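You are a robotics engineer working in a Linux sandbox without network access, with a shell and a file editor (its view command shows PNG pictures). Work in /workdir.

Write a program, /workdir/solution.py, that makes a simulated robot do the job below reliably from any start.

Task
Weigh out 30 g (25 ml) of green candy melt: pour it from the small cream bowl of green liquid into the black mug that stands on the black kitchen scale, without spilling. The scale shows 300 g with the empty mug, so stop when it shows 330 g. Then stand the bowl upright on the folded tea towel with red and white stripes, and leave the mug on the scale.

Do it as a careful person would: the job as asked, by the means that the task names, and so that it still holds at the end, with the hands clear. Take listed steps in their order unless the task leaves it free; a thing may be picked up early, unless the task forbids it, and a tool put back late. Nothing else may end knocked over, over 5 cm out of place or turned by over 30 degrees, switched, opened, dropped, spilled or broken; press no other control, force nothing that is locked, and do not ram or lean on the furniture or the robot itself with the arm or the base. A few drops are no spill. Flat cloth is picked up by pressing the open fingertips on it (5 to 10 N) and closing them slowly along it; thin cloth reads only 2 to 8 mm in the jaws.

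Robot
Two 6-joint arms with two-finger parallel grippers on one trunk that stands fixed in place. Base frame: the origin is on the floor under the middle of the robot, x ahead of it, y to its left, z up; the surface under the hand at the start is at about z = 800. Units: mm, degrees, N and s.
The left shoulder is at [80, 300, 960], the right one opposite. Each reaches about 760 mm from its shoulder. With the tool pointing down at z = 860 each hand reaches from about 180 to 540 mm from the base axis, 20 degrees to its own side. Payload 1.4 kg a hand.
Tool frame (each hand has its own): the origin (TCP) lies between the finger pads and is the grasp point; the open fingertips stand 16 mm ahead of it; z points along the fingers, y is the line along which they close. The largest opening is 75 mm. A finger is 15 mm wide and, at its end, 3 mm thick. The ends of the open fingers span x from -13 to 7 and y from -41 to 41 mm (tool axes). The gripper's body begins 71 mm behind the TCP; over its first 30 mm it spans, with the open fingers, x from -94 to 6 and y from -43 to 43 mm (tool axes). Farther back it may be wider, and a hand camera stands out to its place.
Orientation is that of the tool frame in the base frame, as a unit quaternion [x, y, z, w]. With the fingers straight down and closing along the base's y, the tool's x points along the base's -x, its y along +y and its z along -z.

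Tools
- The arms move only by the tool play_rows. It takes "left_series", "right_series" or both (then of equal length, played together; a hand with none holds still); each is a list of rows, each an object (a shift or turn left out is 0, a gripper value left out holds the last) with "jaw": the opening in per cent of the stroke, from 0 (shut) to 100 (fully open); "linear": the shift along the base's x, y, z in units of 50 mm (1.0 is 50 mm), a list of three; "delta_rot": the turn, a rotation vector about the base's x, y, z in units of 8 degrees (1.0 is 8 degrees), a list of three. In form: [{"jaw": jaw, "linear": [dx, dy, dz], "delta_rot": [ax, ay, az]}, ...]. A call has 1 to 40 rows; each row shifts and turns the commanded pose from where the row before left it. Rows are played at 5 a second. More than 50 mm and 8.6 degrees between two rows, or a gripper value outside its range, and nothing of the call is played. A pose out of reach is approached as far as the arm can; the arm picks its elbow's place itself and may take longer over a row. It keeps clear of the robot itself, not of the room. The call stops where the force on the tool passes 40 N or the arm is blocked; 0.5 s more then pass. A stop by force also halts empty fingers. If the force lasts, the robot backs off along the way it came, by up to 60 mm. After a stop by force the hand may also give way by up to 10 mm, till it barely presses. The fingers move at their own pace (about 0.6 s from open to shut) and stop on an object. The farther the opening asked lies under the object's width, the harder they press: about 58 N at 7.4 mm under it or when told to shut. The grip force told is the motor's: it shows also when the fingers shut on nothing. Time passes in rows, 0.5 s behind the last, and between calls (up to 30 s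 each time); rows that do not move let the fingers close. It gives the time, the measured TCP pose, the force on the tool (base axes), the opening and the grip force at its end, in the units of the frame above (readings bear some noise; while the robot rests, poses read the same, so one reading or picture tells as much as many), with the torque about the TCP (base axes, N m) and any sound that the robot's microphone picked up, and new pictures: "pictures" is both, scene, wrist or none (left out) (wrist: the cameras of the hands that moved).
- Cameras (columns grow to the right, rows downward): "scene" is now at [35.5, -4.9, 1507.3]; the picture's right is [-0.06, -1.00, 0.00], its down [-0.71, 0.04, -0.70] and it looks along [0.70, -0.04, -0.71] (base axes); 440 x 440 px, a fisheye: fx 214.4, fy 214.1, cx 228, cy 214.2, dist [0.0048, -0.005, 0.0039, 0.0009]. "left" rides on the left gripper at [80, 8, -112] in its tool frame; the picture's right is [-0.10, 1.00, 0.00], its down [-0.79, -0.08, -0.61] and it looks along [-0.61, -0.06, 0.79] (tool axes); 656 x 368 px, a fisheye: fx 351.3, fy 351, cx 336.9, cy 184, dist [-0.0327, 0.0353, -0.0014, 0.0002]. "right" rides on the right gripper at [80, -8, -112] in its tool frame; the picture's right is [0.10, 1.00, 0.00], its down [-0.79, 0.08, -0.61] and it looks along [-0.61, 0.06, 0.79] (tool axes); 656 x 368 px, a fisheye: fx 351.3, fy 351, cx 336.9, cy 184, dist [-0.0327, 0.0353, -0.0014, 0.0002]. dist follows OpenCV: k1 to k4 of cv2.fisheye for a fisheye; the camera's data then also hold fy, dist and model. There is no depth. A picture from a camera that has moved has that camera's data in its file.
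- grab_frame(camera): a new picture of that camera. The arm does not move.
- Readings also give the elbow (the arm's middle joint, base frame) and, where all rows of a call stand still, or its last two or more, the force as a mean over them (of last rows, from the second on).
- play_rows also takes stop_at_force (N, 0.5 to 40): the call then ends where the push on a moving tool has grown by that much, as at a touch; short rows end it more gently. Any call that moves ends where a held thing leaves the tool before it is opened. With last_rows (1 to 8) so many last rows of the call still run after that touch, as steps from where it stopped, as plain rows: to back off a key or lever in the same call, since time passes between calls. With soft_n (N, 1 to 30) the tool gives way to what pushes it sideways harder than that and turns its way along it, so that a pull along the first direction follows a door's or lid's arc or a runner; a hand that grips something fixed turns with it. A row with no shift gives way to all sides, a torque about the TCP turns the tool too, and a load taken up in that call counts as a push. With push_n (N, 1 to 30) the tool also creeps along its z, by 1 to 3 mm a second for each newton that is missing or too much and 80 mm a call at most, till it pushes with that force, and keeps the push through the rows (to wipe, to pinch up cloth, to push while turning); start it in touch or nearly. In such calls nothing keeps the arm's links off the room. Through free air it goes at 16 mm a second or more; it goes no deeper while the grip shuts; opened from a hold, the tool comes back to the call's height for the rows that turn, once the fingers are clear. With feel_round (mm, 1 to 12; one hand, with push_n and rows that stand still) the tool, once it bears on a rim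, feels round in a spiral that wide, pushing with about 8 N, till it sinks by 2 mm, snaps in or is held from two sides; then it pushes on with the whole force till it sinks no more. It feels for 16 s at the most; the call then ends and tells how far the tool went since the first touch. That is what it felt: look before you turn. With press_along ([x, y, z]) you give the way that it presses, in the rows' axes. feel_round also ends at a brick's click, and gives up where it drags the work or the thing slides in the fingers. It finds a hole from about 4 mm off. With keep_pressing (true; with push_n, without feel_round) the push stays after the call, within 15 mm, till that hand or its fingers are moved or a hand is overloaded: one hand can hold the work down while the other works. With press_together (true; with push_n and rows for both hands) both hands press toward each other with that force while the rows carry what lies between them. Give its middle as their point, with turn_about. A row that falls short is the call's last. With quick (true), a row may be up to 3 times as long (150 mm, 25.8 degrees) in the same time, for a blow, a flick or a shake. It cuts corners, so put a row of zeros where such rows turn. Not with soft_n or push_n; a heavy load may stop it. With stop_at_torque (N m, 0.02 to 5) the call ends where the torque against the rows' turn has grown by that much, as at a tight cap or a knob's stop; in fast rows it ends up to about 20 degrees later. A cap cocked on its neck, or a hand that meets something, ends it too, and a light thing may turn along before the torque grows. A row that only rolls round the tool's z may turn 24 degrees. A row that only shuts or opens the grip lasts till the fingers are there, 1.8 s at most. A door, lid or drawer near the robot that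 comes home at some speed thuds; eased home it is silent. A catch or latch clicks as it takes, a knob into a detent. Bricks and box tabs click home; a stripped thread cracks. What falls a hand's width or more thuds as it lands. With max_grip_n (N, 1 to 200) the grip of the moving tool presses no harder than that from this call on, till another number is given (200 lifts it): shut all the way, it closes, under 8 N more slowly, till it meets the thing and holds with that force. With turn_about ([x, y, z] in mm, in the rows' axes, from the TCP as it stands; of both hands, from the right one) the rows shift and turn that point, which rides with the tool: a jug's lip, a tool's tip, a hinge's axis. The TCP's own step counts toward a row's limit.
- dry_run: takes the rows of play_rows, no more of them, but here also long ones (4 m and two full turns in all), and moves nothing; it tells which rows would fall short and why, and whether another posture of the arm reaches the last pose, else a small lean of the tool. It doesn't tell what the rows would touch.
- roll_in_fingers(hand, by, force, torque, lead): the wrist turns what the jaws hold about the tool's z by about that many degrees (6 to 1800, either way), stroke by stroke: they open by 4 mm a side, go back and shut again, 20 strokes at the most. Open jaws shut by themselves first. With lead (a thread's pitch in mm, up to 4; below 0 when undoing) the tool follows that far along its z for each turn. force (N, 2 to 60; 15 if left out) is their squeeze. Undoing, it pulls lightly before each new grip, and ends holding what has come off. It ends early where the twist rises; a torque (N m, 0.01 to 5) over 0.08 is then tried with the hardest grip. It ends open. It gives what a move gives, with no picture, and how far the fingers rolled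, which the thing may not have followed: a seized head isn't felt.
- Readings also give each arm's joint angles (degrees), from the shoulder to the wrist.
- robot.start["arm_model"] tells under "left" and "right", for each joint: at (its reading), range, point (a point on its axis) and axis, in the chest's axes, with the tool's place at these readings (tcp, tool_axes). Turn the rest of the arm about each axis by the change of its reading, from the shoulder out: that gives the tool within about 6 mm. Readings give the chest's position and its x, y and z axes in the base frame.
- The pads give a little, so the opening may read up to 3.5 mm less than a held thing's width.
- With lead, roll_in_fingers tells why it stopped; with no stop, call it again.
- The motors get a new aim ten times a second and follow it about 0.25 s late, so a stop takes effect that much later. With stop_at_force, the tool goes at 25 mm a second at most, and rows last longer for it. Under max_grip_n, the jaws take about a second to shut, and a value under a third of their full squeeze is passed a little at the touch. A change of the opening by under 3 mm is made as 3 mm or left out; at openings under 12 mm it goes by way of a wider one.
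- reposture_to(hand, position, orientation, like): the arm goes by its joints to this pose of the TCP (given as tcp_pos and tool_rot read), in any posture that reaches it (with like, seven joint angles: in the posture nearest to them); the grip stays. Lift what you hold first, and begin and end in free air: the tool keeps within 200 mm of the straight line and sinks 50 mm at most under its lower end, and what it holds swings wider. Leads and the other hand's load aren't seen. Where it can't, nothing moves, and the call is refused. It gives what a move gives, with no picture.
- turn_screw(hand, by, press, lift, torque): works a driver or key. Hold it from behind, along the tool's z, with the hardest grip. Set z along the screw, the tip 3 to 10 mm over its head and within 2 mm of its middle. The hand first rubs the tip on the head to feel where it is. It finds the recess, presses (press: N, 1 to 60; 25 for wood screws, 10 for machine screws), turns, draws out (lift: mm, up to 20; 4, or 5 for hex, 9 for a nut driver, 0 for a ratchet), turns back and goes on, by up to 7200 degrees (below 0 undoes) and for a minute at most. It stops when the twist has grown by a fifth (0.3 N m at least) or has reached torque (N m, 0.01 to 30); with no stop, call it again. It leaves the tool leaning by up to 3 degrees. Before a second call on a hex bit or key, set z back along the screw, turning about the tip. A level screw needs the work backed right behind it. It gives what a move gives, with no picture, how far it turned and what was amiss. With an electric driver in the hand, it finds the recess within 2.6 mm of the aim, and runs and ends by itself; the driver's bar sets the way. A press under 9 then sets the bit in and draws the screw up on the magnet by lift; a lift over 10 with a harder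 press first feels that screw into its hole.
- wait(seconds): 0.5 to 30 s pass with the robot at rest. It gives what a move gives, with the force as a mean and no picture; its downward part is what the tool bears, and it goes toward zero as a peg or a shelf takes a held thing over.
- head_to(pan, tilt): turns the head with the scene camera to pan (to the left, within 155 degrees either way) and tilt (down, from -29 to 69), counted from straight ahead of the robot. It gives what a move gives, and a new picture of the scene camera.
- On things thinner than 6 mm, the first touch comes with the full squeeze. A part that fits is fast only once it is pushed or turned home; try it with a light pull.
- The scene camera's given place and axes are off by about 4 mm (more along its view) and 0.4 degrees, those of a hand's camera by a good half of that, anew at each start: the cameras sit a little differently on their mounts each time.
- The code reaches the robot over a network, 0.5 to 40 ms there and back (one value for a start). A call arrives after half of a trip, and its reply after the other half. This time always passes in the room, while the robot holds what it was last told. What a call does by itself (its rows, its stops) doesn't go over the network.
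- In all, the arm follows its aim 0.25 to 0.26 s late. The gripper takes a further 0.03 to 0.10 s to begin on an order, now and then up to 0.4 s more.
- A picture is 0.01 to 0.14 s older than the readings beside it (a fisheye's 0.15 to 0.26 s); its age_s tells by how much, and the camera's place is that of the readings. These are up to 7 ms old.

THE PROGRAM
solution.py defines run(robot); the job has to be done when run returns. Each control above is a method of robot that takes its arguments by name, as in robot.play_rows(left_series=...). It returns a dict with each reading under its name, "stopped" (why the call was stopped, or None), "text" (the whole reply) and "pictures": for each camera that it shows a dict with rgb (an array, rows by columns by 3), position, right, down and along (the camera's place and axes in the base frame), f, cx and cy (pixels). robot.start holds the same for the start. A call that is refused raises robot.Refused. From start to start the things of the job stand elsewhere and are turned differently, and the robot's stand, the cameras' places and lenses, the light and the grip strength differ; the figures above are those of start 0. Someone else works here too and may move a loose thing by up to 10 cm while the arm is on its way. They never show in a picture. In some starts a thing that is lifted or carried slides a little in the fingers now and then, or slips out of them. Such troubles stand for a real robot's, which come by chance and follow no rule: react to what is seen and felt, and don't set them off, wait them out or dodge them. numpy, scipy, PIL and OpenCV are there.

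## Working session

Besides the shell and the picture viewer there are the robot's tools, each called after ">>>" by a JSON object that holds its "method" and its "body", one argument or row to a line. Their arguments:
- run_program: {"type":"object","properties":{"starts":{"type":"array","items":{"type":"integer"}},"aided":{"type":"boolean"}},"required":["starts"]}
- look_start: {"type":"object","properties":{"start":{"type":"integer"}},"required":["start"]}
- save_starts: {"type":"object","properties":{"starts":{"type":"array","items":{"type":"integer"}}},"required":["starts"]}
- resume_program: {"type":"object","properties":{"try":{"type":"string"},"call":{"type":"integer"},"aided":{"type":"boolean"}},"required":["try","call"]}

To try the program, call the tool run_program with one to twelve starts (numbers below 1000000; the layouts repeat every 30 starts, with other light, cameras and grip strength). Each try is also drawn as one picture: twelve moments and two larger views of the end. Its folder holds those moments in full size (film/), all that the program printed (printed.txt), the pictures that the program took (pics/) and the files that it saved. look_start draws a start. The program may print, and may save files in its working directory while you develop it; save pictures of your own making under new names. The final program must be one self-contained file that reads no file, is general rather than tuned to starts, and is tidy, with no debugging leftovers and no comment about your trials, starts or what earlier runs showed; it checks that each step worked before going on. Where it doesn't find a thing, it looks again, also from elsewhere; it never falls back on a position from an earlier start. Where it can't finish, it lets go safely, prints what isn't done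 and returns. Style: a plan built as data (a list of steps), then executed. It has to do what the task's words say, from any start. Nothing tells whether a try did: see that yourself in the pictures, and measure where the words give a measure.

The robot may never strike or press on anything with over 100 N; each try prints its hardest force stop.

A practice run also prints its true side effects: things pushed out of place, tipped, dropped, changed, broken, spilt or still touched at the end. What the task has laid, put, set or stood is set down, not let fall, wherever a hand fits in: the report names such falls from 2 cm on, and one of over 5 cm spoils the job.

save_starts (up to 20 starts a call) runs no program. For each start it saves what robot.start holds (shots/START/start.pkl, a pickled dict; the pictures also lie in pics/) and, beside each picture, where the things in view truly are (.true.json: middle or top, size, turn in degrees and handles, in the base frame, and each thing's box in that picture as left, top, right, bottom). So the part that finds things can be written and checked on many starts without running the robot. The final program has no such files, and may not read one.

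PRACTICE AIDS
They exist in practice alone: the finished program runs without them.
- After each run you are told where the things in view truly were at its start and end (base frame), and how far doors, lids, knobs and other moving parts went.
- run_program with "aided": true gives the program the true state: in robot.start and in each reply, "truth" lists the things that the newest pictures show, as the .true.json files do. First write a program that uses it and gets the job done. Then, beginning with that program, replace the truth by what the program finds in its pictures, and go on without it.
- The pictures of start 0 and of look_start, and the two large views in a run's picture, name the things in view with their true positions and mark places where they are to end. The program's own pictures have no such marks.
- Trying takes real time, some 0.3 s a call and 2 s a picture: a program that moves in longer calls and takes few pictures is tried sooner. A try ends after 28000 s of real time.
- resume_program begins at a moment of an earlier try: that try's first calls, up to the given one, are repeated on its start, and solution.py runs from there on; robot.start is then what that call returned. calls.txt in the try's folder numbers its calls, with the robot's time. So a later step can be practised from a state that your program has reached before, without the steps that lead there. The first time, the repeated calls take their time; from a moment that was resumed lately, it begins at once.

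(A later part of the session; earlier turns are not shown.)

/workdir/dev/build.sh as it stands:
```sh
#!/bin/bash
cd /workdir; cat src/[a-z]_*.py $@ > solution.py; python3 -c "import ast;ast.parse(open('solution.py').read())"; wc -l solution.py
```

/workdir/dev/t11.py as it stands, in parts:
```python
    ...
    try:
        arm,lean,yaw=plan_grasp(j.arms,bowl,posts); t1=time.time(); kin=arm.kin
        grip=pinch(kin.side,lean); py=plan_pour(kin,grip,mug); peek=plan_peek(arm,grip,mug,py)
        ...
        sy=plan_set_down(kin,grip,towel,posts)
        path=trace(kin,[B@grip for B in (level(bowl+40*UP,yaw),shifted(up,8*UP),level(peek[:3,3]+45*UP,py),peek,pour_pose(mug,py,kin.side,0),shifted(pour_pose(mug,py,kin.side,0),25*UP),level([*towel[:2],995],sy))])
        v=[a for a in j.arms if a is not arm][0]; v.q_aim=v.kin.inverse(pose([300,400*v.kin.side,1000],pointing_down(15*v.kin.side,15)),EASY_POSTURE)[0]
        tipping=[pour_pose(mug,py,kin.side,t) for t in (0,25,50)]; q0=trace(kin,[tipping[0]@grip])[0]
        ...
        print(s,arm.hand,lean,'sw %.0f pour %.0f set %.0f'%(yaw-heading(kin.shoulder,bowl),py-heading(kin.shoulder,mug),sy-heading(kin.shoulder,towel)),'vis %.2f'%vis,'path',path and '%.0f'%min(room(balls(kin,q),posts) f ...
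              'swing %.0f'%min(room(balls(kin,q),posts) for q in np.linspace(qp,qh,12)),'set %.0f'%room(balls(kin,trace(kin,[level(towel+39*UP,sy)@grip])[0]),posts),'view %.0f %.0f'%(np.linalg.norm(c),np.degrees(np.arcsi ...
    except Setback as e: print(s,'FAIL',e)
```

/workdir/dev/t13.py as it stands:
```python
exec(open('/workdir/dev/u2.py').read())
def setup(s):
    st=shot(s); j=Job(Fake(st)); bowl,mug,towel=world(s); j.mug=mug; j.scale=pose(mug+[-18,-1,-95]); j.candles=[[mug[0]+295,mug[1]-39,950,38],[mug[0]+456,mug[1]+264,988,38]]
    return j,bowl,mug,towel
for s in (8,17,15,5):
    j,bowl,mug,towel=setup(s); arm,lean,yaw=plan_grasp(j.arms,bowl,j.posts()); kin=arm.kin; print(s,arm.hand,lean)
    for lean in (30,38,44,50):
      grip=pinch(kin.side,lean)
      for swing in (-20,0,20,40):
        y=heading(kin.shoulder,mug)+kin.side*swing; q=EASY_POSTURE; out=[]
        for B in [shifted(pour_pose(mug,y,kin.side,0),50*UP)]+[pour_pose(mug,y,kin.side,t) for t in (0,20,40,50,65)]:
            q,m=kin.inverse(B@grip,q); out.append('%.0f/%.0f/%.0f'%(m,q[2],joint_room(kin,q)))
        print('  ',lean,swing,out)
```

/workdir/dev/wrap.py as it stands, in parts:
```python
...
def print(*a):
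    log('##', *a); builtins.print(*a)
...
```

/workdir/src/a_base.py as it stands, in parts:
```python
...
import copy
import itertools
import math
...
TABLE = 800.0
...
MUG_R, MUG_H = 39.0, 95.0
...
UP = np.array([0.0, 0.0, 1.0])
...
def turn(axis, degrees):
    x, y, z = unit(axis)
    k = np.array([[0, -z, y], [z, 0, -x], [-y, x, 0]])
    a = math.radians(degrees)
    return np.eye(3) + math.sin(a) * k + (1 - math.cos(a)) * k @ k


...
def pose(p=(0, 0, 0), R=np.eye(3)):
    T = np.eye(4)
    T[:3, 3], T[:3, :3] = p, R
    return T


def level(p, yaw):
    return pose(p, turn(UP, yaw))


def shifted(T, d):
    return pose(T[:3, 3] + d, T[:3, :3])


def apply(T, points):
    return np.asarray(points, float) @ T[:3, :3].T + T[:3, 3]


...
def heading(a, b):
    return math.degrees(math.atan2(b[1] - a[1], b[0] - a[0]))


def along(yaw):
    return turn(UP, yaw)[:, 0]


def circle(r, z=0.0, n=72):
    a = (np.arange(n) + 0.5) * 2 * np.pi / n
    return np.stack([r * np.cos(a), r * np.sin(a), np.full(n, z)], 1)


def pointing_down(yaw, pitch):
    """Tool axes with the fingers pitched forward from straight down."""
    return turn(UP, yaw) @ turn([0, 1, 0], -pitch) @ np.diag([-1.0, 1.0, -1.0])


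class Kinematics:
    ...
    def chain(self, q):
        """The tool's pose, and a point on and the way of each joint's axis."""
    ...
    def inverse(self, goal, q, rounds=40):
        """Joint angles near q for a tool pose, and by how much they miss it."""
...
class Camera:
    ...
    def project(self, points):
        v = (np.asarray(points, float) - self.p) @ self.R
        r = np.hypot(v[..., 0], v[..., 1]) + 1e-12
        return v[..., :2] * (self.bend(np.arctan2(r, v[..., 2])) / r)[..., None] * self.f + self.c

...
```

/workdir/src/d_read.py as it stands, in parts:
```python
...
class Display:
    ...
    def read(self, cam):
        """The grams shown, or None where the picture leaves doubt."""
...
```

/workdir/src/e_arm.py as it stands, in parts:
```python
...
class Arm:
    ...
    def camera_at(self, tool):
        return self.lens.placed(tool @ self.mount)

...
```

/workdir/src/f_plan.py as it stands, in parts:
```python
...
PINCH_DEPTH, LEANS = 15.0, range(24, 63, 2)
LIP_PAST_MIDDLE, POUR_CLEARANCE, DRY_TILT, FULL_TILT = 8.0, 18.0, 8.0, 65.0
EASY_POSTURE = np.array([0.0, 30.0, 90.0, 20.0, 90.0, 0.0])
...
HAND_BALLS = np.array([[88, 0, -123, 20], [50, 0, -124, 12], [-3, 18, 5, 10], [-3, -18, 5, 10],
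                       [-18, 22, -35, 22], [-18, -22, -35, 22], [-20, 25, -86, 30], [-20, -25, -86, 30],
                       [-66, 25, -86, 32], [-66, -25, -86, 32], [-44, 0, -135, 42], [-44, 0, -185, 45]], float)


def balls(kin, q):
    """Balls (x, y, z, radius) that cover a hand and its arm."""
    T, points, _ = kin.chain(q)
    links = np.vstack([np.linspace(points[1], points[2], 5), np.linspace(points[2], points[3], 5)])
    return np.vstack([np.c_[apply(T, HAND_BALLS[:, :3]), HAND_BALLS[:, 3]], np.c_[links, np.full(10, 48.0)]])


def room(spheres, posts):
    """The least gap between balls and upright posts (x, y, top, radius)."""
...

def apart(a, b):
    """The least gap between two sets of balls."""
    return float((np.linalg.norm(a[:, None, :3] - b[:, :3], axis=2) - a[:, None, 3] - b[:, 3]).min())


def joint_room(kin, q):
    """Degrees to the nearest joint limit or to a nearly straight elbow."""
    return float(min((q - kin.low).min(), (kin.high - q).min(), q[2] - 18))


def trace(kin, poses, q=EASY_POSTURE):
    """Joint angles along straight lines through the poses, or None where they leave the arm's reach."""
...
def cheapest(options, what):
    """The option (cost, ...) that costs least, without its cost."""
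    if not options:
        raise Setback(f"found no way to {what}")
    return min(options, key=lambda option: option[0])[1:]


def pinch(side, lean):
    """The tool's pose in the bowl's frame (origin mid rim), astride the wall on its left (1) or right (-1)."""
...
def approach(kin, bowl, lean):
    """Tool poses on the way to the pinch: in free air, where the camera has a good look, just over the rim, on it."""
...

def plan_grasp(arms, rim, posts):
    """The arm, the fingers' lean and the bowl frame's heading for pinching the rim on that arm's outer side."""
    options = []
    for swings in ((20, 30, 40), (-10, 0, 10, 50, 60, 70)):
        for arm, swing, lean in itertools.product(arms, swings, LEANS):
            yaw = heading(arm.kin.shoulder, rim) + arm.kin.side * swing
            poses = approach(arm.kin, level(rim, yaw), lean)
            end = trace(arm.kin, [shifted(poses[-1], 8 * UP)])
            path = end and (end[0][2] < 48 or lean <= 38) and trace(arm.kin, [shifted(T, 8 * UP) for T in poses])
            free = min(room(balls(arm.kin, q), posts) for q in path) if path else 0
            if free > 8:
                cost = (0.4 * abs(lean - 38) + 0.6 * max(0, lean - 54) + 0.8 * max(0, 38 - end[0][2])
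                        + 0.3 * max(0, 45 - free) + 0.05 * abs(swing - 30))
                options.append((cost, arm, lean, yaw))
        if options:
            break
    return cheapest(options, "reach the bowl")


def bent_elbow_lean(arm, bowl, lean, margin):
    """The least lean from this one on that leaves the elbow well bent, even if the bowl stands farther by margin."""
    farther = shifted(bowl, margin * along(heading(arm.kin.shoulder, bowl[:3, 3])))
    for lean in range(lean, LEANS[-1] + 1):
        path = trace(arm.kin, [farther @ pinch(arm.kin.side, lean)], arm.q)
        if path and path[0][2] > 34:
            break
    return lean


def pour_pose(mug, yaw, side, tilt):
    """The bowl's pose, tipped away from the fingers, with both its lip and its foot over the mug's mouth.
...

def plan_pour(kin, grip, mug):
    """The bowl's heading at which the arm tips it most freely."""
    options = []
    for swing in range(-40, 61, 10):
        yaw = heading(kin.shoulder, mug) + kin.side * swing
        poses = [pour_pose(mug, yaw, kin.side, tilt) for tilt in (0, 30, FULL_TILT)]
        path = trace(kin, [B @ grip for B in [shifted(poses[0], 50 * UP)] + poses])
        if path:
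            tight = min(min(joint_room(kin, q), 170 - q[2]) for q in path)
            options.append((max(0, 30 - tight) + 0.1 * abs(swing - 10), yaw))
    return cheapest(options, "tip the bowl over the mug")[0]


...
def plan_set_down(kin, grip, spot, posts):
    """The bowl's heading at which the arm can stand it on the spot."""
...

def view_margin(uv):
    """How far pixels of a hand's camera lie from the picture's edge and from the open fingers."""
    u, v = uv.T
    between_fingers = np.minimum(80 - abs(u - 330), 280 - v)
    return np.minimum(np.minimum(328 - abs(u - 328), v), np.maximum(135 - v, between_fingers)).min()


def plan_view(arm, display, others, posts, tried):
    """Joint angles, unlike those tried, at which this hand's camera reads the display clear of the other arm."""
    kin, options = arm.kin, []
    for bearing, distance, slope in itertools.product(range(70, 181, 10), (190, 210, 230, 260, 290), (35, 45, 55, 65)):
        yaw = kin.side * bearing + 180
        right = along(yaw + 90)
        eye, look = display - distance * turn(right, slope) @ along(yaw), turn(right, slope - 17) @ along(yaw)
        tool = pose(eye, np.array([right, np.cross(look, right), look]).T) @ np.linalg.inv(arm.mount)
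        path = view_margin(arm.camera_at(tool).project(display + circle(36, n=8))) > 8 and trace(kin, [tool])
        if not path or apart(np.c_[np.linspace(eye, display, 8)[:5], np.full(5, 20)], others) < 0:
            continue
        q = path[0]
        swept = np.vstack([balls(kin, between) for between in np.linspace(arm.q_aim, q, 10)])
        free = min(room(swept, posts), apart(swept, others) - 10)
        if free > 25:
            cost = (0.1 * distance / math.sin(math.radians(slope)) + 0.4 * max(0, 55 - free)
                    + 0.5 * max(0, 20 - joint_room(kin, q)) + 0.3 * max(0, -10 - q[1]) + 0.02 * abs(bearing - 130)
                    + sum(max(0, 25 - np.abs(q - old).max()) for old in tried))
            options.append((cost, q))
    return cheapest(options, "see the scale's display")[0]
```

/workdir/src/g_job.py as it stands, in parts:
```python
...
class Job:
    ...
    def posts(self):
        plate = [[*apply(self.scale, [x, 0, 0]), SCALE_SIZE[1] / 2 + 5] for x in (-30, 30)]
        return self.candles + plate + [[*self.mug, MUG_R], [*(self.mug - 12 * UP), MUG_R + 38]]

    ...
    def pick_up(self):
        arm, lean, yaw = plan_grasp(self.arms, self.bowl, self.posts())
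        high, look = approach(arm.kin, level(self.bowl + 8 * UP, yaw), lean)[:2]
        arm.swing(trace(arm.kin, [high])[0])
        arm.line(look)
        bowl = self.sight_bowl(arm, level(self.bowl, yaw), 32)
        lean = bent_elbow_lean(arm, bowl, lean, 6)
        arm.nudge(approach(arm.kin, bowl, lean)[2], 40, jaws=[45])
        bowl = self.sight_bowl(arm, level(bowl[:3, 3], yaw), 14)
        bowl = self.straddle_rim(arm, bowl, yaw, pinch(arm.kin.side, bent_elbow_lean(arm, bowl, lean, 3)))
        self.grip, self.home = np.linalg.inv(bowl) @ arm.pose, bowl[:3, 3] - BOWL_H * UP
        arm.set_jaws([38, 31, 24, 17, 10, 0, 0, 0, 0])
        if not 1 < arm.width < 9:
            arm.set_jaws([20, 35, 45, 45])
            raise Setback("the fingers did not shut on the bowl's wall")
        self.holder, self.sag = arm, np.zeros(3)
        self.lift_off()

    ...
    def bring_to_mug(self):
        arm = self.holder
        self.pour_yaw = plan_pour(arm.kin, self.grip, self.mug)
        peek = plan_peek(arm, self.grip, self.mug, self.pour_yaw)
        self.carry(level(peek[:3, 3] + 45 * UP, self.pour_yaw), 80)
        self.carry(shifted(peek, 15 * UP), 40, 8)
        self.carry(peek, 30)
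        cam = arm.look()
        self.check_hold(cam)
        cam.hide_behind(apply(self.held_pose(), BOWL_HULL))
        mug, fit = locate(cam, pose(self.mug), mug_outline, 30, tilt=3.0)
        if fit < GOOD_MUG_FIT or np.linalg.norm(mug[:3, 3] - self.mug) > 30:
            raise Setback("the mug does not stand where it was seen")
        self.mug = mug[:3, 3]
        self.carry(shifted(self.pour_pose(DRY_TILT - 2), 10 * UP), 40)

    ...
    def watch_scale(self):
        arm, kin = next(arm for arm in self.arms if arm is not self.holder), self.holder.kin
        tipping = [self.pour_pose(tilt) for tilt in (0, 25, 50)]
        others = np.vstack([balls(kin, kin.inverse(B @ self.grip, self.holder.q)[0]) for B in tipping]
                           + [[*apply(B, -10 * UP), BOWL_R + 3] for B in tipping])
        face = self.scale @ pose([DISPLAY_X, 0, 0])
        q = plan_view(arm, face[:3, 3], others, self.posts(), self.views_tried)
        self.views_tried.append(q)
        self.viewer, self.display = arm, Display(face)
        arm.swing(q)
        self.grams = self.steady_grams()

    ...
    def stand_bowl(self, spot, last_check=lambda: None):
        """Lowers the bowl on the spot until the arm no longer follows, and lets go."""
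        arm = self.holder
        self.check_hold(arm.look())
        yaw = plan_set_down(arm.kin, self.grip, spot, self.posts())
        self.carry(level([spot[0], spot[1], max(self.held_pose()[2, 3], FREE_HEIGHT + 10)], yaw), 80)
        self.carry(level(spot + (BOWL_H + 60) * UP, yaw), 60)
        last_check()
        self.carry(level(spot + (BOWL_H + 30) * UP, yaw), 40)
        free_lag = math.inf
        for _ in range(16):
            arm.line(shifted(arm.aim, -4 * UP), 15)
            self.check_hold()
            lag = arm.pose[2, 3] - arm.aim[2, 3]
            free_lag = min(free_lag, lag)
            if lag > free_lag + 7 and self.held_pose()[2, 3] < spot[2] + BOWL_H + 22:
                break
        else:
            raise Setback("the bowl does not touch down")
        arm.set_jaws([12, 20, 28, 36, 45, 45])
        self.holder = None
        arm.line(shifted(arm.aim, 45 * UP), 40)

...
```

```bash
cd /workdir; cat > dev/t15.py <<'E'
exec(open('/workdir/dev/t13.py').read().split('for s in (8')[0])
for s,lean in ((28,50),(2,38),(26,38)):
    j,bowl,mug,towel=setup(s); posts=j.posts(); print(s)
    arm,v=j.arms[::-1] if s!=26 else j.arms; kin=arm.kin; grip=pinch(kin.side,lean); py=plan_pour(kin,grip,mug)
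    v.q_aim=v.kin.inverse(pose([300,400*v.kin.side,1000],pointing_down(15*v.kin.side,15)),EASY_POSTURE)[0]
    tipping=[pour_pose(mug,py,kin.side,t) for t in (0,25,50)]; q0=trace(kin,[tipping[0]@grip])[0]
    others=np.vstack([balls(kin,kin.inverse(B@grip,q0)[0]) for B in tipping]+[[*apply(B,-10*UP),43] for B in tipping])
    display=mug+[-104,-1,-95]; kin=v.kin; arm=v
    for distance,slope in itertools.product((190,230,260,290),(28,35,45,55)):
      o=[]
      for bearing in range(70,181,15):
        yaw = kin.side * bearing + 180
        right = along(yaw + 90)
        eye, look = display - distance * turn(right, slope) @ along(yaw), turn(right, slope - 17) @ along(yaw)
        tool = pose(eye, np.array([right, np.cross(look, right), look]).T) @ np.linalg.inv(arm.mount)
        vm=view_margin(arm.camera_at(tool).project(display + circle(36, n=8))); path=trace(kin,[tool])
        if vm<8: o.append('vm%.0f'%vm); continue
        if not path: o.append('ik'); continue
        sight=apart(np.c_[np.linspace(eye, display, 8)[:5], np.full(5, 20)], others)
        swept = np.vstack([balls(kin, b) for b in np.linspace(arm.q_aim, path[0], 10)])
        o.append('%.0f/%.0f/%.0f'%(sight,room(swept,posts),apart(swept,others)))
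      print('  ',distance,slope,' '.join('%12s'%x for x in o))
E
python3 dev/t15.py
```

```text
28
   190 28           ik     111/-8/8     122/4/14    131/16/14     134/20/4    124/14/-6     92/5/-15           ik
   190 35           ik           ik    114/1/-14    123/10/-8    122/12/-6    113/5/-11           ik           ik
   190 45           ik           ik           ik           ik           ik           ik           ik           ik
   190 55           ik           ik           ik           ik           ik           ik           ik           ik
   230 28     101/-2/2    115/15/12    127/32/23    138/46/35    134/54/25    125/46/10     75/36/-5           ik
   230 35           ik    105/10/-9     118/25/1     128/39/6     122/48/6    113/40/-8           ik           ik
   230 45           ik           ik           ik           ik           ik           ik           ik           ik
   230 55           ik           ik           ik           ik           ik           ik           ik           ik
   260 28    103/10/16    118/32/28    132/51/41    143/69/51    135/80/48    127/72/33     68/60/18           ik
   260 35           ik     108/27/1    122/44/15    130/60/21    122/74/25    114/66/13     68/56/-8           ik
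   260 45           ik           ik           ik           ik           ik           ik           ik           ik
   260 55           ik           ik           ik           ik           ik           ik           ik           ik
   290 28    106/31/26    123/54/46    138/75/50    145/94/54   136/106/53    126/97/37     67/85/20           ik
   290 35           ik    111/50/19    126/69/23    131/86/27   122/100/30    113/92/14     68/81/-3           ik
   290 45           ik           ik           ik   111/76/-20   102/88/-14           ik           ik           ik
   290 55           ik           ik           ik           ik           ik           ik           ik           ik
2
   190 28    100/-11/6    112/-5/19     123/6/23     132/6/17     113/1/11      82/-6/3   45/-14/-17           ik
   190 35    93/-6/-27   104/-4/-11      115/3/2     123/-0/1    106/-5/-4   74/-11/-13    36/-8/-41           ik
   190 45           ik           ik   103/-4/-44   111/-3/-36           ik           ik           ik           ik
   190 55           ik           ik           ik           ik           ik           ik           ik           ik
   230 28     101/-1/6    115/17/18    128/33/32    136/39/32    113/33/21     82/25/11      45/15/1           ik
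   230 35     92/-3/-9     106/12/0    118/26/12    129/34/10    106/28/-1    74/22/-11    35/15/-20           ik
   230 45           ik     93/7/-43   105/18/-29   114/28/-19    96/24/-24           ik           ik           ik
   230 55           ik           ik           ik           ik           ik           ik           ik           ik
   260 28    103/12/15    119/33/30    133/52/47    137/65/53    114/59/40     83/50/29      46/40/0           ik
   260 35    93/12/-10     109/28/6    122/46/22    130/60/27    105/55/15      74/47/3     36/39/-8           ik
   260 45           ik    94/27/-35   107/39/-24   118/51/-11    96/50/-18    66/46/-33           ik           ik
   260 55           ik           ik           ik           ik           ik           ik           ik           ik
   290 28    106/33/30    123/55/49    138/76/66    138/91/67    113/85/56     82/76/41      46/65/7           ik
   290 35      95/34/5    112/51/22    127/70/38    130/86/42    107/81/32     74/73/22      35/64/6           ik
   290 45    80/41/-31    96/51/-21   110/64/-10     120/77/3     96/76/-3    67/71/-20           ik           ik
   290 55           ik           ik           ik           ik           ik           ik           ik           ik
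26
   190 28    107/-13/0    120/-9/29     132/2/35    142/14/33    150/21/30    156/23/26    159/19/20    160/15/14
   190 35     99/-8/-8    113/-7/14    124/-1/23     134/7/21    142/16/19    148/18/16    151/15/12     151/11/8
   190 45    87/-9/-32   102/-6/-25   113/-3/-16     123/0/-7     130/5/-1     135/11/1     138/8/-3    138/5/-11
   190 55   75/-12/-66   90/-10/-62   103/-8/-58   111/-5/-54   117/-2/-51    122/0/-49    124/1/-48   125/-1/-49
   230 28    107/-4/25    123/13/36    137/29/48    149/44/51    159/56/48    165/59/41    169/55/29    170/45/16
   230 35      99/-6/8     114/8/19    128/23/29    140/36/34    149/48/32    155/52/27    159/48/20    160/42/10
   230 45    87/-6/-12     102/3/-6     115/14/1     126/25/9    134/35/10     140/42/6     144/39/2    144/35/-3
   230 55    74/-1/-50     91/2/-45    102/8/-40   112/15/-35   119/23/-32   125/30/-30   128/31/-31   128/28/-34
   260 28     108/9/26    126/30/41    141/49/57    155/66/69    165/81/66    173/87/57    177/82/41    178/67/22
   260 35       99/8/4    116/25/18    131/42/34    144/58/49    155/71/47    162/79/41    166/74/28    167/64/15
   260 45    87/16/-16    103/23/-4     117/35/6    129/47/16    139/59/20    145/67/15     149/64/9     150/59/2
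   260 55    75/24/-30    90/26/-29   103/32/-24   114/39/-22   122/47/-22   128/55/-23   131/55/-25   131/52/-28
   290 28           ik    129/52/54    147/73/73    161/91/88   173/107/86   181/113/70   185/107/45    186/86/24
   290 35     100/30/8    119/48/26    136/66/45    150/83/63    161/98/65   169/106/54    173/98/37    174/85/23
   290 45    86/38/-24    104/48/-8     120/60/9    133/73/25    144/85/34    151/92/28    155/88/19     156/80/9
   290 55    74/49/-35    91/52/-28   104/58/-19   116/67/-10    126/75/-6    132/82/-8   135/79/-10   132/76/-17
```

```bash
cd /workdir; cat > dev/t15.py <<'E'
exec(open('/workdir/dev/t13.py').read().split('for s in (8')[0])
for s,lean in ((28,50),(2,38),(26,38),(5,56)):
    j,bowl,mug,towel=setup(s); posts=j.posts(); print(s)
    arm,v=j.arms[::-1] if s not in (26,5) else j.arms; kin=arm.kin; grip=pinch(kin.side,lean); py=plan_pour(kin,grip,mug)
    v.q_aim=v.kin.inverse(pose([300,400*v.kin.side,1000],pointing_down(15*v.kin.side,15)),EASY_POSTURE)[0]
    tipping=[pour_pose(mug,py,kin.side,t) for t in (0,25,50)]; q0=trace(kin,[tipping[0]@grip])[0]
    others=np.vstack([balls(kin,kin.inverse(B@grip,q0)[0]) for B in tipping]+[[*apply(B,-10*UP),43] for B in tipping])
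    display=mug+[-104,-1,-95]; kin=v.kin; arm=v; res=[]
    for distance,slope,bearing,pan,nod in itertools.product((170,200,230,260,290),(28,35,45,55,65),range(70,181,15),(-35,-20,0,20,35),(17,-13,-22,)):
        yaw = kin.side * bearing + 180
        right = along(yaw + 90)
        eye = display - distance * turn(right, slope) @ along(yaw)
        R=turn(UP,yaw+pan)@turn([0,1,0],slope-nod)@np.array([[0,0,1],[-1,0,0],[0,-1,0.]])
        tool = pose(eye, R) @ np.linalg.inv(arm.mount)
        vm=view_margin(arm.camera_at(tool).project(display + circle(36, n=8)))
        if vm<8: continue
        hb=np.c_[apply(tool, HAND_BALLS[:, :3]), HAND_BALLS[:, 3]]
        if min(room(hb,posts),apart(hb,others)-5,(hb[:,2]-hb[:,3]).min()-817)<25: continue
        path=trace(kin,[tool])
        if not path: continue
        sight=apart(np.c_[np.linspace(eye, display, 8)[:5], np.full(5, 20)], others)
        swept = np.vstack([balls(kin, b) for b in np.linspace(arm.q_aim, path[0], 10)])
        if sight>0 and room(swept,posts)>25 and apart(swept,others)>30: res.append((round(distance/math.sin(math.radians(slope))),distance,slope,bearing,pan,nod,round(room(swept,posts)),round(apart(swept,others)),path[0].round().tolist()))
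    for r in sorted(res)[:8]: print('  ',r)
E
time python3 dev/t15.py
```

```text
28
   (317, 260, 55, 70, -20, -22, 30, 53, [37.0, 73.0, 30.0, 81.0, 39.0, 92.0])
   (354, 290, 55, 85, -35, -22, 74, 67, [38.0, 53.0, 62.0, 68.0, 39.0, 92.0])
   (354, 290, 55, 145, 35, -22, 104, 45, [86.0, 47.0, 74.0, 54.0, 141.0, -91.0])
   (410, 290, 45, 70, -20, -22, 59, 105, [33.0, 71.0, 39.0, 82.0, 30.0, 81.0])
   (410, 290, 45, 85, -35, -22, 92, 119, [35.0, 54.0, 73.0, 62.0, 30.0, 86.0])
   (410, 290, 45, 145, 35, -22, 116, 66, [88.0, 47.0, 86.0, 44.0, 151.0, -88.0])
2
   (317, 260, 55, 70, -20, -22, 29, 57, [45.0, 45.0, 82.0, 46.0, 40.0, 104.0])
   (354, 290, 55, 70, -35, -22, 49, 64, [43.0, 56.0, 56.0, 81.0, 41.0, 77.0])
   (354, 290, 55, 70, -20, -22, 42, 66, [43.0, 42.0, 81.0, 52.0, 39.0, 100.0])
   (354, 290, 55, 85, -35, -22, 72, 67, [46.0, 34.0, 96.0, 43.0, 40.0, 105.0])
   (410, 290, 45, 70, -20, -22, 57, 106, [40.0, 46.0, 89.0, 46.0, 29.0, 95.0])
   (410, 290, 45, 85, -35, -22, 91, 119, [44.0, 36.0, 107.0, 31.0, 29.0, 103.0])
   (410, 290, 45, 145, 35, -22, 84, 41, [101.0, 55.0, 72.0, 72.0, 149.0, -62.0])
26
   (221, 200, 65, 115, 20, -22, 26, 82, [-16.0, 5.0, 149.0, 36.0, 50.0, 81.0])
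   (254, 230, 65, 85, -20, -22, 30, 51, [-18.0, 3.0, 142.0, 38.0, 49.0, 91.0])
   (254, 230, 65, 85, 20, -22, 30, 48, [-12.0, 25.0, 114.0, 68.0, 59.0, 50.0])
   (254, 230, 65, 100, -20, -22, 49, 66, [-19.0, -14.0, 157.0, 28.0, 50.0, 110.0])
   (254, 230, 65, 100, 0, -13, 30, 68, [-18.0, 5.0, 145.0, 38.0, 41.0, 84.0])
   (254, 230, 65, 100, 20, -22, 47, 65, [-17.0, 14.0, 130.0, 57.0, 55.0, 62.0])
   (254, 230, 65, 115, 0, -13, 38, 80, [-17.0, -13.0, 162.0, 22.0, 41.0, 108.0])
   (254, 230, 65, 115, 20, -22, 55, 81, [-20.0, -0.0, 145.0, 47.0, 51.0, 77.0])
5
   (221, 200, 65, 115, 20, -22, 30, 74, [-23.0, 18.0, 131.0, 46.0, 52.0, 72.0])
   (254, 230, 65, 85, -20, -22, 29, 56, [-24.0, 16.0, 124.0, 47.0, 50.0, 83.0])
   (254, 230, 65, 85, 20, -22, 28, 52, [-18.0, 37.0, 94.0, 79.0, 61.0, 45.0])
   (254, 230, 65, 100, -20, -22, 48, 65, [-27.0, 2.0, 141.0, 34.0, 49.0, 100.0])
   (254, 230, 65, 100, 0, -13, 29, 69, [-24.0, 19.0, 127.0, 50.0, 42.0, 74.0])
   (254, 230, 65, 100, 20, -22, 46, 64, [-23.0, 26.0, 112.0, 67.0, 57.0, 55.0])
   (254, 230, 65, 115, 0, -13, 43, 78, [-26.0, 4.0, 145.0, 32.0, 40.0, 94.0])
   (254, 230, 65, 115, 20, -22, 59, 75, [-26.0, 14.0, 128.0, 55.0, 52.0, 69.0])
real	0m5.873s
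user	0m5.957s
sys	0m0.116s
```

```bash
cd /workdir; python3 - <<'E'
import re
p='src/f_plan.py'; s=open(p).read()
a=s.index('def view_margin'); s=s[:a]+'''def plan_view(arm, display, others, posts, tried):
    """Joint angles, unlike those tried, at which this hand's camera reads the display clear of the other arm."""
    def clearance(spheres):
        return min(room(spheres, posts + TRUNK_AND_TABLE), apart(spheres, others) - 5)

    kin, options = arm.kin, []
    camera_axes = turn([0, 1, 0], 16) @ np.array([[0, 0, 1], [-1, 0, 0], [0, -1, 0]])
    views = [(distance / math.sin(math.radians(slope)), distance, slope)
             for distance in (200, 230, 260, 290) for slope in (35, 45, 55, 65, 75)]
    for coarseness, distance, slope in sorted(views):
        for bearing, roll in itertools.product(range(70, 181, 15), range(0, 360, 30)):
            sight = turn(UP, kin.side * bearing + 180) @ turn([0, 1, 0], slope)
            eye = display - distance * sight[:, 0]
            tool = pose(eye, sight @ turn([1, 0, 0], roll) @ camera_axes) @ np.linalg.inv(arm.mount)
            in_sight = apart(np.c_[np.linspace(eye, display, 8)[:6], np.full(6, 35)], others) > 0
            path = in_sight and clearance(hand_balls(tool)) > 25 and trace(kin, [tool])
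            free = path and clearance(np.vstack([balls(kin, q) for q in np.linspace(arm.q_aim, path[0], 12)]))
            if path and free > 25:
                q = path[0]
                cost = (0.1 * coarseness + 0.4 * max(0, 55 - free) + 0.5 * max(0, 20 - joint_room(kin, q))
                        + 0.3 * max(0, -10 - q[1]) + sum(max(0, 40 - np.abs(q - old).max()) for old in tried))
                options.append((cost, q))
        if any(cost < 0.1 * coarseness + 2 for cost, _ in options):
            break
    return cheapest(options, "see the scale's display")[0]
'''
s=s.replace('''def balls(kin, q):
    """Balls (x, y, z, radius) that cover a hand and its arm."""
    T, points, _ = kin.chain(q)
    links = np.vstack([np.linspace(points[1], points[2], 5), np.linspace(points[2], points[3], 5)])
    return np.vstack([np.c_[apply(T, HAND_BALLS[:, :3]), HAND_BALLS[:, 3]], np.c_[links, np.full(10, 48.0)]])
''','''def hand_balls(tool):
    return np.c_[apply(tool, HAND_BALLS[:, :3]), HAND_BALLS[:, 3]]


def balls(kin, q):
    """Balls (x, y, z, radius) that cover a hand and its arm."""
    tool, points, _ = kin.chain(q)
    links = np.vstack([np.linspace(points[1], points[2], 5), np.linspace(points[2], points[3], 5)])
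    return np.vstack([hand_balls(tool), np.c_[links, np.full(10, 48.0)]])
''')
s=s.replace('''[-44, 0, -185, 45]], float)
''','''[-44, 0, -185, 45]], float)
TRUNK_AND_TABLE = [[0, 0, 2000, 100], [500, 0, TABLE + 30, 2000]]
''')
a=s.index('def plan_grasp'); b=s.index('def bent_elbow_lean')
s=s[:a]+'''def plan_grasp(arms, rim, mug, posts):
    """The arm, the fingers' lean and the bowl frame's heading for pinching the rim on that arm's outer side."""
    @functools.lru_cache(None)
    def pour_cost(arm, lean):
        return min([cost for cost, _ in pour_headings(arm.kin, pinch(arm.kin.side, lean), mug)], default=math.inf)

    options = []
    for swings in ((20, 30, 40), (-10, 0, 10, 50, 60, 70)):
        for arm, swing, lean in itertools.product(arms, swings, LEANS):
            yaw = heading(arm.kin.shoulder, rim) + arm.kin.side * swing
            poses = [shifted(T, 8 * UP) for T in approach(arm.kin, level(rim, yaw), lean)]
            path = trace(arm.kin, poses[-1:]) and trace(arm.kin, poses)
            swept = path and np.vstack([balls(arm.kin, q) for q in path])
            if path and room(swept, posts) > 8 and pour_cost(arm, lean) < math.inf:
                cost = (0.4 * abs(lean - 38) + 0.6 * max(0, lean - 54) + 0.8 * max(0, 38 - path[-1][2])
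                        + 0.3 * max(0, 45 - room(swept, posts)) + 0.2 * max(0, 20 - room(swept, handle_posts(mug)))
                        + 0.05 * abs(swing - 30) + 0.4 * pour_cost(arm, lean))
                options.append((cost, arm, lean, yaw))
        if options:
            break
    return cheapest(options, "reach the bowl")


'''+s[b:]
s=s.replace('''def plan_pour(kin, grip, mug):
    """The bowl's heading at which the arm tips it most freely."""''','''def pour_headings(kin, grip, mug):
    """The bowl's headings at which the arm can tip it over the mug, as (cost, heading)."""''')
s=s.replace('''    return cheapest(options, "tip the bowl over the mug")[0]
''','''    return options
''')
s=s.replace('''def apart(a, b):''','''def handle_posts(mug):
    """Posts that cover the mug's handle, whichever way it points."""
    return [[*(mug - 12 * UP), MUG_R + 24], [*(mug - 30 * UP), MUG_R + 38]]


def apart(a, b):''')
s=s.replace("DRY_TILT, FULL_TILT = 8.0, 18.0, 8.0, 65.0","DRY_TILT, FULL_TILT = 8.0, 18.0, 8.0, 60.0")
open(p,'w').write(s)
p='src/a_base.py'; s=open(p).read(); s=s.replace("import itertools","import functools\nimport itertools"); open(p,'w').write(s)
p='src/g_job.py'; s=open(p).read()
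s=s.replace("return self.candles + plate + [[*self.mug, MUG_R], [*(self.mug - 12 * UP), MUG_R + 38]]","return self.candles + plate + [[*self.mug, MUG_R]]")
s=s.replace("plan_grasp(self.arms, self.bowl, self.posts())","plan_grasp(self.arms, self.bowl, self.mug, self.posts())")
s=s.replace("plan_pour(arm.kin, self.grip, self.mug)",'cheapest(pour_headings(arm.kin, self.grip, self.mug), "tip the bowl over the mug")[0]')
s=s.replace("others, self.posts(), self.views_tried)","others, self.posts() + handle_posts(self.mug), self.views_tried)")
s=s.replace("plan_set_down(arm.kin, self.grip, spot, self.posts())","plan_set_down(arm.kin, self.grip, spot, self.posts() + handle_posts(self.mug))")
open(p,'w').write(s)
p='dev/t11.py'; s=open(p).read()
s=s.replace("plan_grasp(j.arms,bowl,posts); t1","plan_grasp(j.arms,bowl,mug,posts); posts=posts+handle_posts(mug); t1").replace("plan_pour(kin,grip,mug)","cheapest(pour_headings(kin,grip,mug),'tip')[0]")
s=s.replace("path=trace(kin,[B@grip for B in (level(bowl+40","way=([B@grip for B in (level(bowl+40").replace("995],sy))])\n","995],sy))]); path=trace(kin,way)\n        if not path: print('   seg',[i for i in range(len(way)-1) if not trace(kin,way[i:i+2])],[i for i in range(len(way)) if not trace(kin,way[i:i+1])])\n")
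s=s.replace("'t %.1f %.1f'","q.round().astype(int),'t %.1f %.1f'")
open('dev/t11.py','w').write(s)
E
(python3 dev/t11.py $(seq 0 14) > /tmp/a.txt & python3 dev/t11.py $(seq 15 29) > /tmp/b.txt; wait); cat /tmp/a.txt /tmp/b.txt
```

```text
0 left 58 sw 30 pour 10 set -10 vis 1.00 path 52 swing 186 set 157 view 260 75 [ -6  -3 129  57  58  66] t 1.3 1.3
1 left 48 sw 30 pour 10 set 10 vis 1.00 path 52 swing 194 set 212 view 260 65 [ -7  -7 133  51  57  50] t 1.5 1.3
2 right 38 sw -30 pour -10 set -20 vis 1.00 path 52 swing 92 set 110 view 260 55 [55 31 93 24 63 87] t 2.9 0.8
3 right 48 sw -30 pour -10 set -20 vis 1.00 path 52 swing 97 set 104 view 260 55 [ 51  21 110  14  69  96] t 2.2 0.9
4 left 56 sw 30 pour 10 set -20 vis 1.00 path 52 swing 168 set 173 view 230 65 [ 60  -4 137  20 110 -89] t 1.0 1.0
5 right 38 sw -40 pour -10 set -20 vis 1.00 path 23 swing 78 set 66 view 260 55 [45 28 99 19 65 91] t 2.3 1.0
6 right 44 sw -30 pour -10 set -30 vis 1.00 path 52 swing 94 set 54 view 260 55 [ 55  28  99  16  71 100] t 1.5 0.7
7 left 58 sw 30 pour 10 set -10 vis 1.00 path 52 swing 163 set 261 view 230 65 [ 61  -4 137  21 110 -89] t 0.9 1.0
8 right 38 sw -30 pour -10 set -20 vis 1.00 path 40 swing 73 set 124 view 260 55 [46 28 99 20 66 92] t 3.5 1.1
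9 right 38 sw -40 pour -10 set -40 vis 1.00 path 45 swing 95 set 53 view 260 55 [55 31 95 23 63 87] t 2.9 0.7
10 right 38 sw -40 pour -10 set -20 vis 1.00 path 51 swing 83 set 98 view 260 55 [ 60  24 107  12  74 104] t 2.5 0.8
11 left 44 sw 30 pour 10 set 20 vis 1.00 path 52 swing 200 set 141 view 260 65 [-21   1 138  52  46  63] t 2.1 1.5
   seg [0] [0]
12 left 62 sw 30 pour 10 set -10 vis 1.00 path None swing 159 set 142 view 230 65 [  3  -6 147  17  55  96] t 0.7 1.1
13 left 48 sw 30 pour 10 set 20 vis 1.00 path 44 swing 153 set 235 view 230 65 [ 56   0 142  10 120 -97] t 2.1 1.2
14 left 40 sw 30 pour 10 set 10 vis 1.00 path 52 swing 211 set 268 view 260 65 [-16  -3 135  52  50  54] t 2.3 1.5
15 left 44 sw 30 pour 10 set 10 vis 1.00 path 52 swing 168 set 191 view 260 65 [-33  -4 138  65  54  32] t 3.4 1.6
16 left 42 sw 30 pour 10 set 20 vis 1.00 path 52 swing 201 set 130 view 230 65 [ 54 -14 146  19 107 -95] t 1.7 1.1
17 right 38 sw -30 pour -10 set -20 vis 1.00 path 52 swing 92 set 127 view 260 55 [ 60  24 107  12  74 104] t 3.5 0.8
18 right 36 sw -40 pour -10 set -20 vis 1.00 path 38 swing 93 set 108 view 260 55 [45 28 99 19 66 91] t 2.0 1.0
19 right 38 sw -40 pour -10 set -20 vis 1.00 path 32 swing 80 set 130 view 260 55 [46 28 99 20 66 92] t 2.5 1.0
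20 right 58 sw -40 pour -10 set -30 vis 1.00 path 27 swing 86 set 55 view 230 65 [  63   29   96   25  104 -100] t 1.0 0.8
21 left 48 sw 30 pour 10 set -10 vis 1.00 path 52 swing 152 set 259 view 260 65 [-15  -3 136  52  50  55] t 2.1 1.5
22 left 40 sw 30 pour 10 set 20 vis 1.00 path 52 swing 172 set 215 view 260 65 [-16  -3 135  52  50  54] t 3.8 1.5
23 left 46 sw 30 pour 10 set 10 vis 1.00 path 52 swing 181 set 175 view 230 65 [ 60  -4 137  20 109 -89] t 1.5 1.1
24 left 46 sw 30 pour 10 set -10 vis 1.00 path 52 swing 178 set 166 view 260 65 [ -8  -5 143  40  45  81] t 1.6 1.4
25 right 48 sw -40 pour -10 set -20 vis 1.00 path 51 swing 87 set 97 view 260 55 [ 51  21 110  14  69  96] t 1.5 0.9
26 right 38 sw -30 pour -10 set -20 vis 1.00 path 52 swing 96 set 115 view 260 55 [ 45  14 118  14  66  91] t 3.9 1.1
27 left 40 sw 30 pour 10 set 20 vis 1.00 path 52 swing 223 set 196 view 260 65 [-15  -3 136  52  50  54] t 2.7 1.5
28 right 48 sw -30 pour -10 set -20 vis 1.00 path 52 swing 87 set 136 view 260 55 [50 35 88 22 68 96] t 1.5 0.9
29 left 40 sw 30 pour 10 set 20 vis 1.00 path 52 swing 229 set 135 view 260 65 [ -7  -7 133  51  57  50] t 2.5 1.4
```

```bash
cd /workdir; dev/build.sh dev/wrap.py
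```

```text
1310 solution.py
```

>>> {"method": "run_program", "body": {
  "starts": [1,2],
  "aided": true
}}

```text
start 1: the program ran to its end; ended at 304 s after 264 calls; force stops 0; side effects: none; picture: runs/014_start1/film.png
truly, at the start (base frame, mm): small bowl middle [710.0, 47.0, 820.0], turned 106.0 degrees; mug middle [403.0, -168.0, 865.0], turned -90.0 degrees; folded tea towel middle [381.0, 138.0, 808.0], turned -150.0 degrees; right eye of the bomb middle [424.0, 393.0, 866.0], turned -136.0 degrees; left eye of the bomb middle [422.0, 411.0, 866.0], turned -99.0 degrees; chocolate bomb with eyes middle [426.0, 403.0, 833.0], turned -110.0 degrees; paper case of the bomb with eyes middle [425.0, 400.0, 814.0], turned -90.0 degrees; food brush middle [315.0, 400.0, 803.0], turned -90.0 degrees; kitchen scale tare button middle [299.0, -205.0, 819.0], slid to -0.0 (shut 0.0, open 2.0); kitchen scale middle [385.0, -150.0, 809.0], turned -90.0 degrees; round-tip piping bag middle [519.0, -488.0, 820.0]; grass piping nozzle middle [601.0, -394.0, 814.0], turned -177.0 degrees; skeleton hand ornament middle [648.0, 218.0, 821.0], turned -90.0 degrees; grass-tip piping bag middle [602.0, -488.0, 821.0]; short flameless candle middle [698.0, -188.0, 875.0], turned -50.0 degrees; remote off button middle [566.0, 570.0, 815.0], slid to -0.0 (shut 0.0, open 2.0)
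truly, at the end (base frame, mm): small bowl middle [390.0, 129.0, 836.0], turned 76.0 degrees; mug middle [403.0, -168.0, 865.0], turned -90.0 degrees; folded tea towel middle [381.0, 138.0, 808.0], turned -150.0 degrees; food brush middle [315.0, 400.0, 803.0], turned -90.0 degrees; chocolate bomb with eyes middle [426.0, 403.0, 833.0], turned -110.0 degrees; paper case of the bomb with eyes middle [425.0, 400.0, 814.0], turned -90.0 degrees; kitchen scale tare button middle [299.0, -205.0, 819.0], slid to -0.0 (shut 0.0, open 2.0); round piping nozzle middle [522.0, -394.0, 814.0], turned -4.0 degrees; round-tip piping bag middle [519.0, -488.0, 820.0]; kitchen scale middle [385.0, -150.0, 809.0], turned -90.0 degrees; grass piping nozzle middle [601.0, -394.0, 814.0], turned -177.0 degrees; grass-tip piping bag middle [602.0, -488.0, 821.0]; candle remote middle [580.0, 570.0, 807.0], turned -90.0 degrees; skeleton hand ornament middle [648.0, 218.0, 821.0], turned -90.0 degrees; teaspoon middle [580.0, -670.0, 807.0], turned 0.0 degrees
truly, parts that move: kitchen scale tare button slides from 0 (shut) to 2 (open) mm: -0 at the start, -0 to -0 on the way, -0 at the end; remote off button slides from 0 (shut) to 2 (open) mm: -0 at the start, -0 to -0 on the way, -0 at the end; remote on button slides from 0 (shut) to 2 (open) mm: -0 at the start, -0 to -0 on the way, -0 at the end; dial turns from 0 (shut) to 355 (open) degrees: 0 at the start, 0 to 0 on the way, 0 at the end
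Could not get the scale's display in view: cannot read the scale.
Could not pour until the scale shows 330 g: lost sight of the scale's display.
Done: the scale shows 332 g and the bowl stands on the towel.

start 2: the program ran to its end; ended at 198 s after 199 calls; force stops 0; side effects: none; picture: runs/014_start2/film.png
truly, at the start (base frame, mm): small bowl middle [650.0, -77.0, 820.0], turned 27.0 degrees; mug middle [353.0, -268.0, 865.0], turned -90.0 degrees; folded tea towel middle [300.0, 51.0, 808.0], turned 122.0 degrees; right eye of the bomb middle [374.0, 293.0, 866.0], turned -136.0 degrees; left eye of the bomb middle [372.0, 311.0, 866.0], turned -99.0 degrees; chocolate bomb with eyes middle [376.0, 303.0, 833.0], turned -110.0 degrees; paper case of the bomb with eyes middle [375.0, 300.0, 814.0], turned -90.0 degrees; short flameless candle middle [648.0, -288.0, 875.0], turned -50.0 degrees; food brush middle [265.0, 300.0, 803.0], turned -90.0 degrees; kitchen scale middle [335.0, -250.0, 809.0], turned -90.0 degrees; round piping nozzle middle [472.0, -494.0, 814.0], turned -4.0 degrees; remote off button middle [516.0, 470.0, 815.0], slid to -0.0 (shut 0.0, open 2.0); grass piping nozzle middle [551.0, -494.0, 814.0], turned -177.0 degrees; candle remote middle [530.0, 470.0, 807.0], turned -90.0 degrees; remote on button middle [551.0, 470.0, 815.0], slid to -0.0 (shut 0.0, open 2.0); candy eye middle [631.0, -498.0, 806.0], turned 40.0 degrees
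truly, at the end (base frame, mm): small bowl middle [301.0, 65.0, 836.0], turned 66.0 degrees; mug middle [353.0, -268.0, 865.0], turned -90.0 degrees; folded tea towel middle [300.0, 51.0, 808.0], turned 122.0 degrees; chocolate bomb with eyes middle [376.0, 303.0, 833.0], turned -110.0 degrees; kitchen scale tare button middle [249.0, -305.0, 819.0], slid to -0.0 (shut 0.0, open 2.0); paper case of the bomb with eyes middle [375.0, 300.0, 814.0], turned -90.0 degrees; food brush middle [265.0, 300.0, 803.0], turned -90.0 degrees; kitchen scale middle [335.0, -250.0, 809.0], turned -90.0 degrees; round piping nozzle middle [472.0, -494.0, 814.0], turned -4.0 degrees; candle remote middle [530.0, 470.0, 807.0], turned -90.0 degrees; round-tip piping bag middle [469.0, -588.0, 820.0]; grass piping nozzle middle [551.0, -494.0, 814.0], turned -177.0 degrees; sponge middle [495.0, 620.0, 816.0]; grass-tip piping bag middle [552.0, -588.0, 821.0]; soiled paper case middle [610.0, 525.0, 814.0], turned -50.0 degrees; short flameless candle middle [648.0, -288.0, 875.0], turned -50.0 degrees
truly, parts that move: remote off button slides from 0 (shut) to 2 (open) mm: -0 at the start, -0 to -0 on the way, -0 at the end; remote on button slides from 0 (shut) to 2 (open) mm: -0 at the start, -0 to -0 on the way, -0 at the end; kitchen scale tare button slides from 0 (shut) to 2 (open) mm: -0 at the start, -0 to -0 on the way, -0 at the end; dial turns from 0 (shut) to 355 (open) degrees: 0 at the start, 0 to 0 on the way, 0 at the end
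Done: the scale shows 331 g and the bowl stands on the towel.
```

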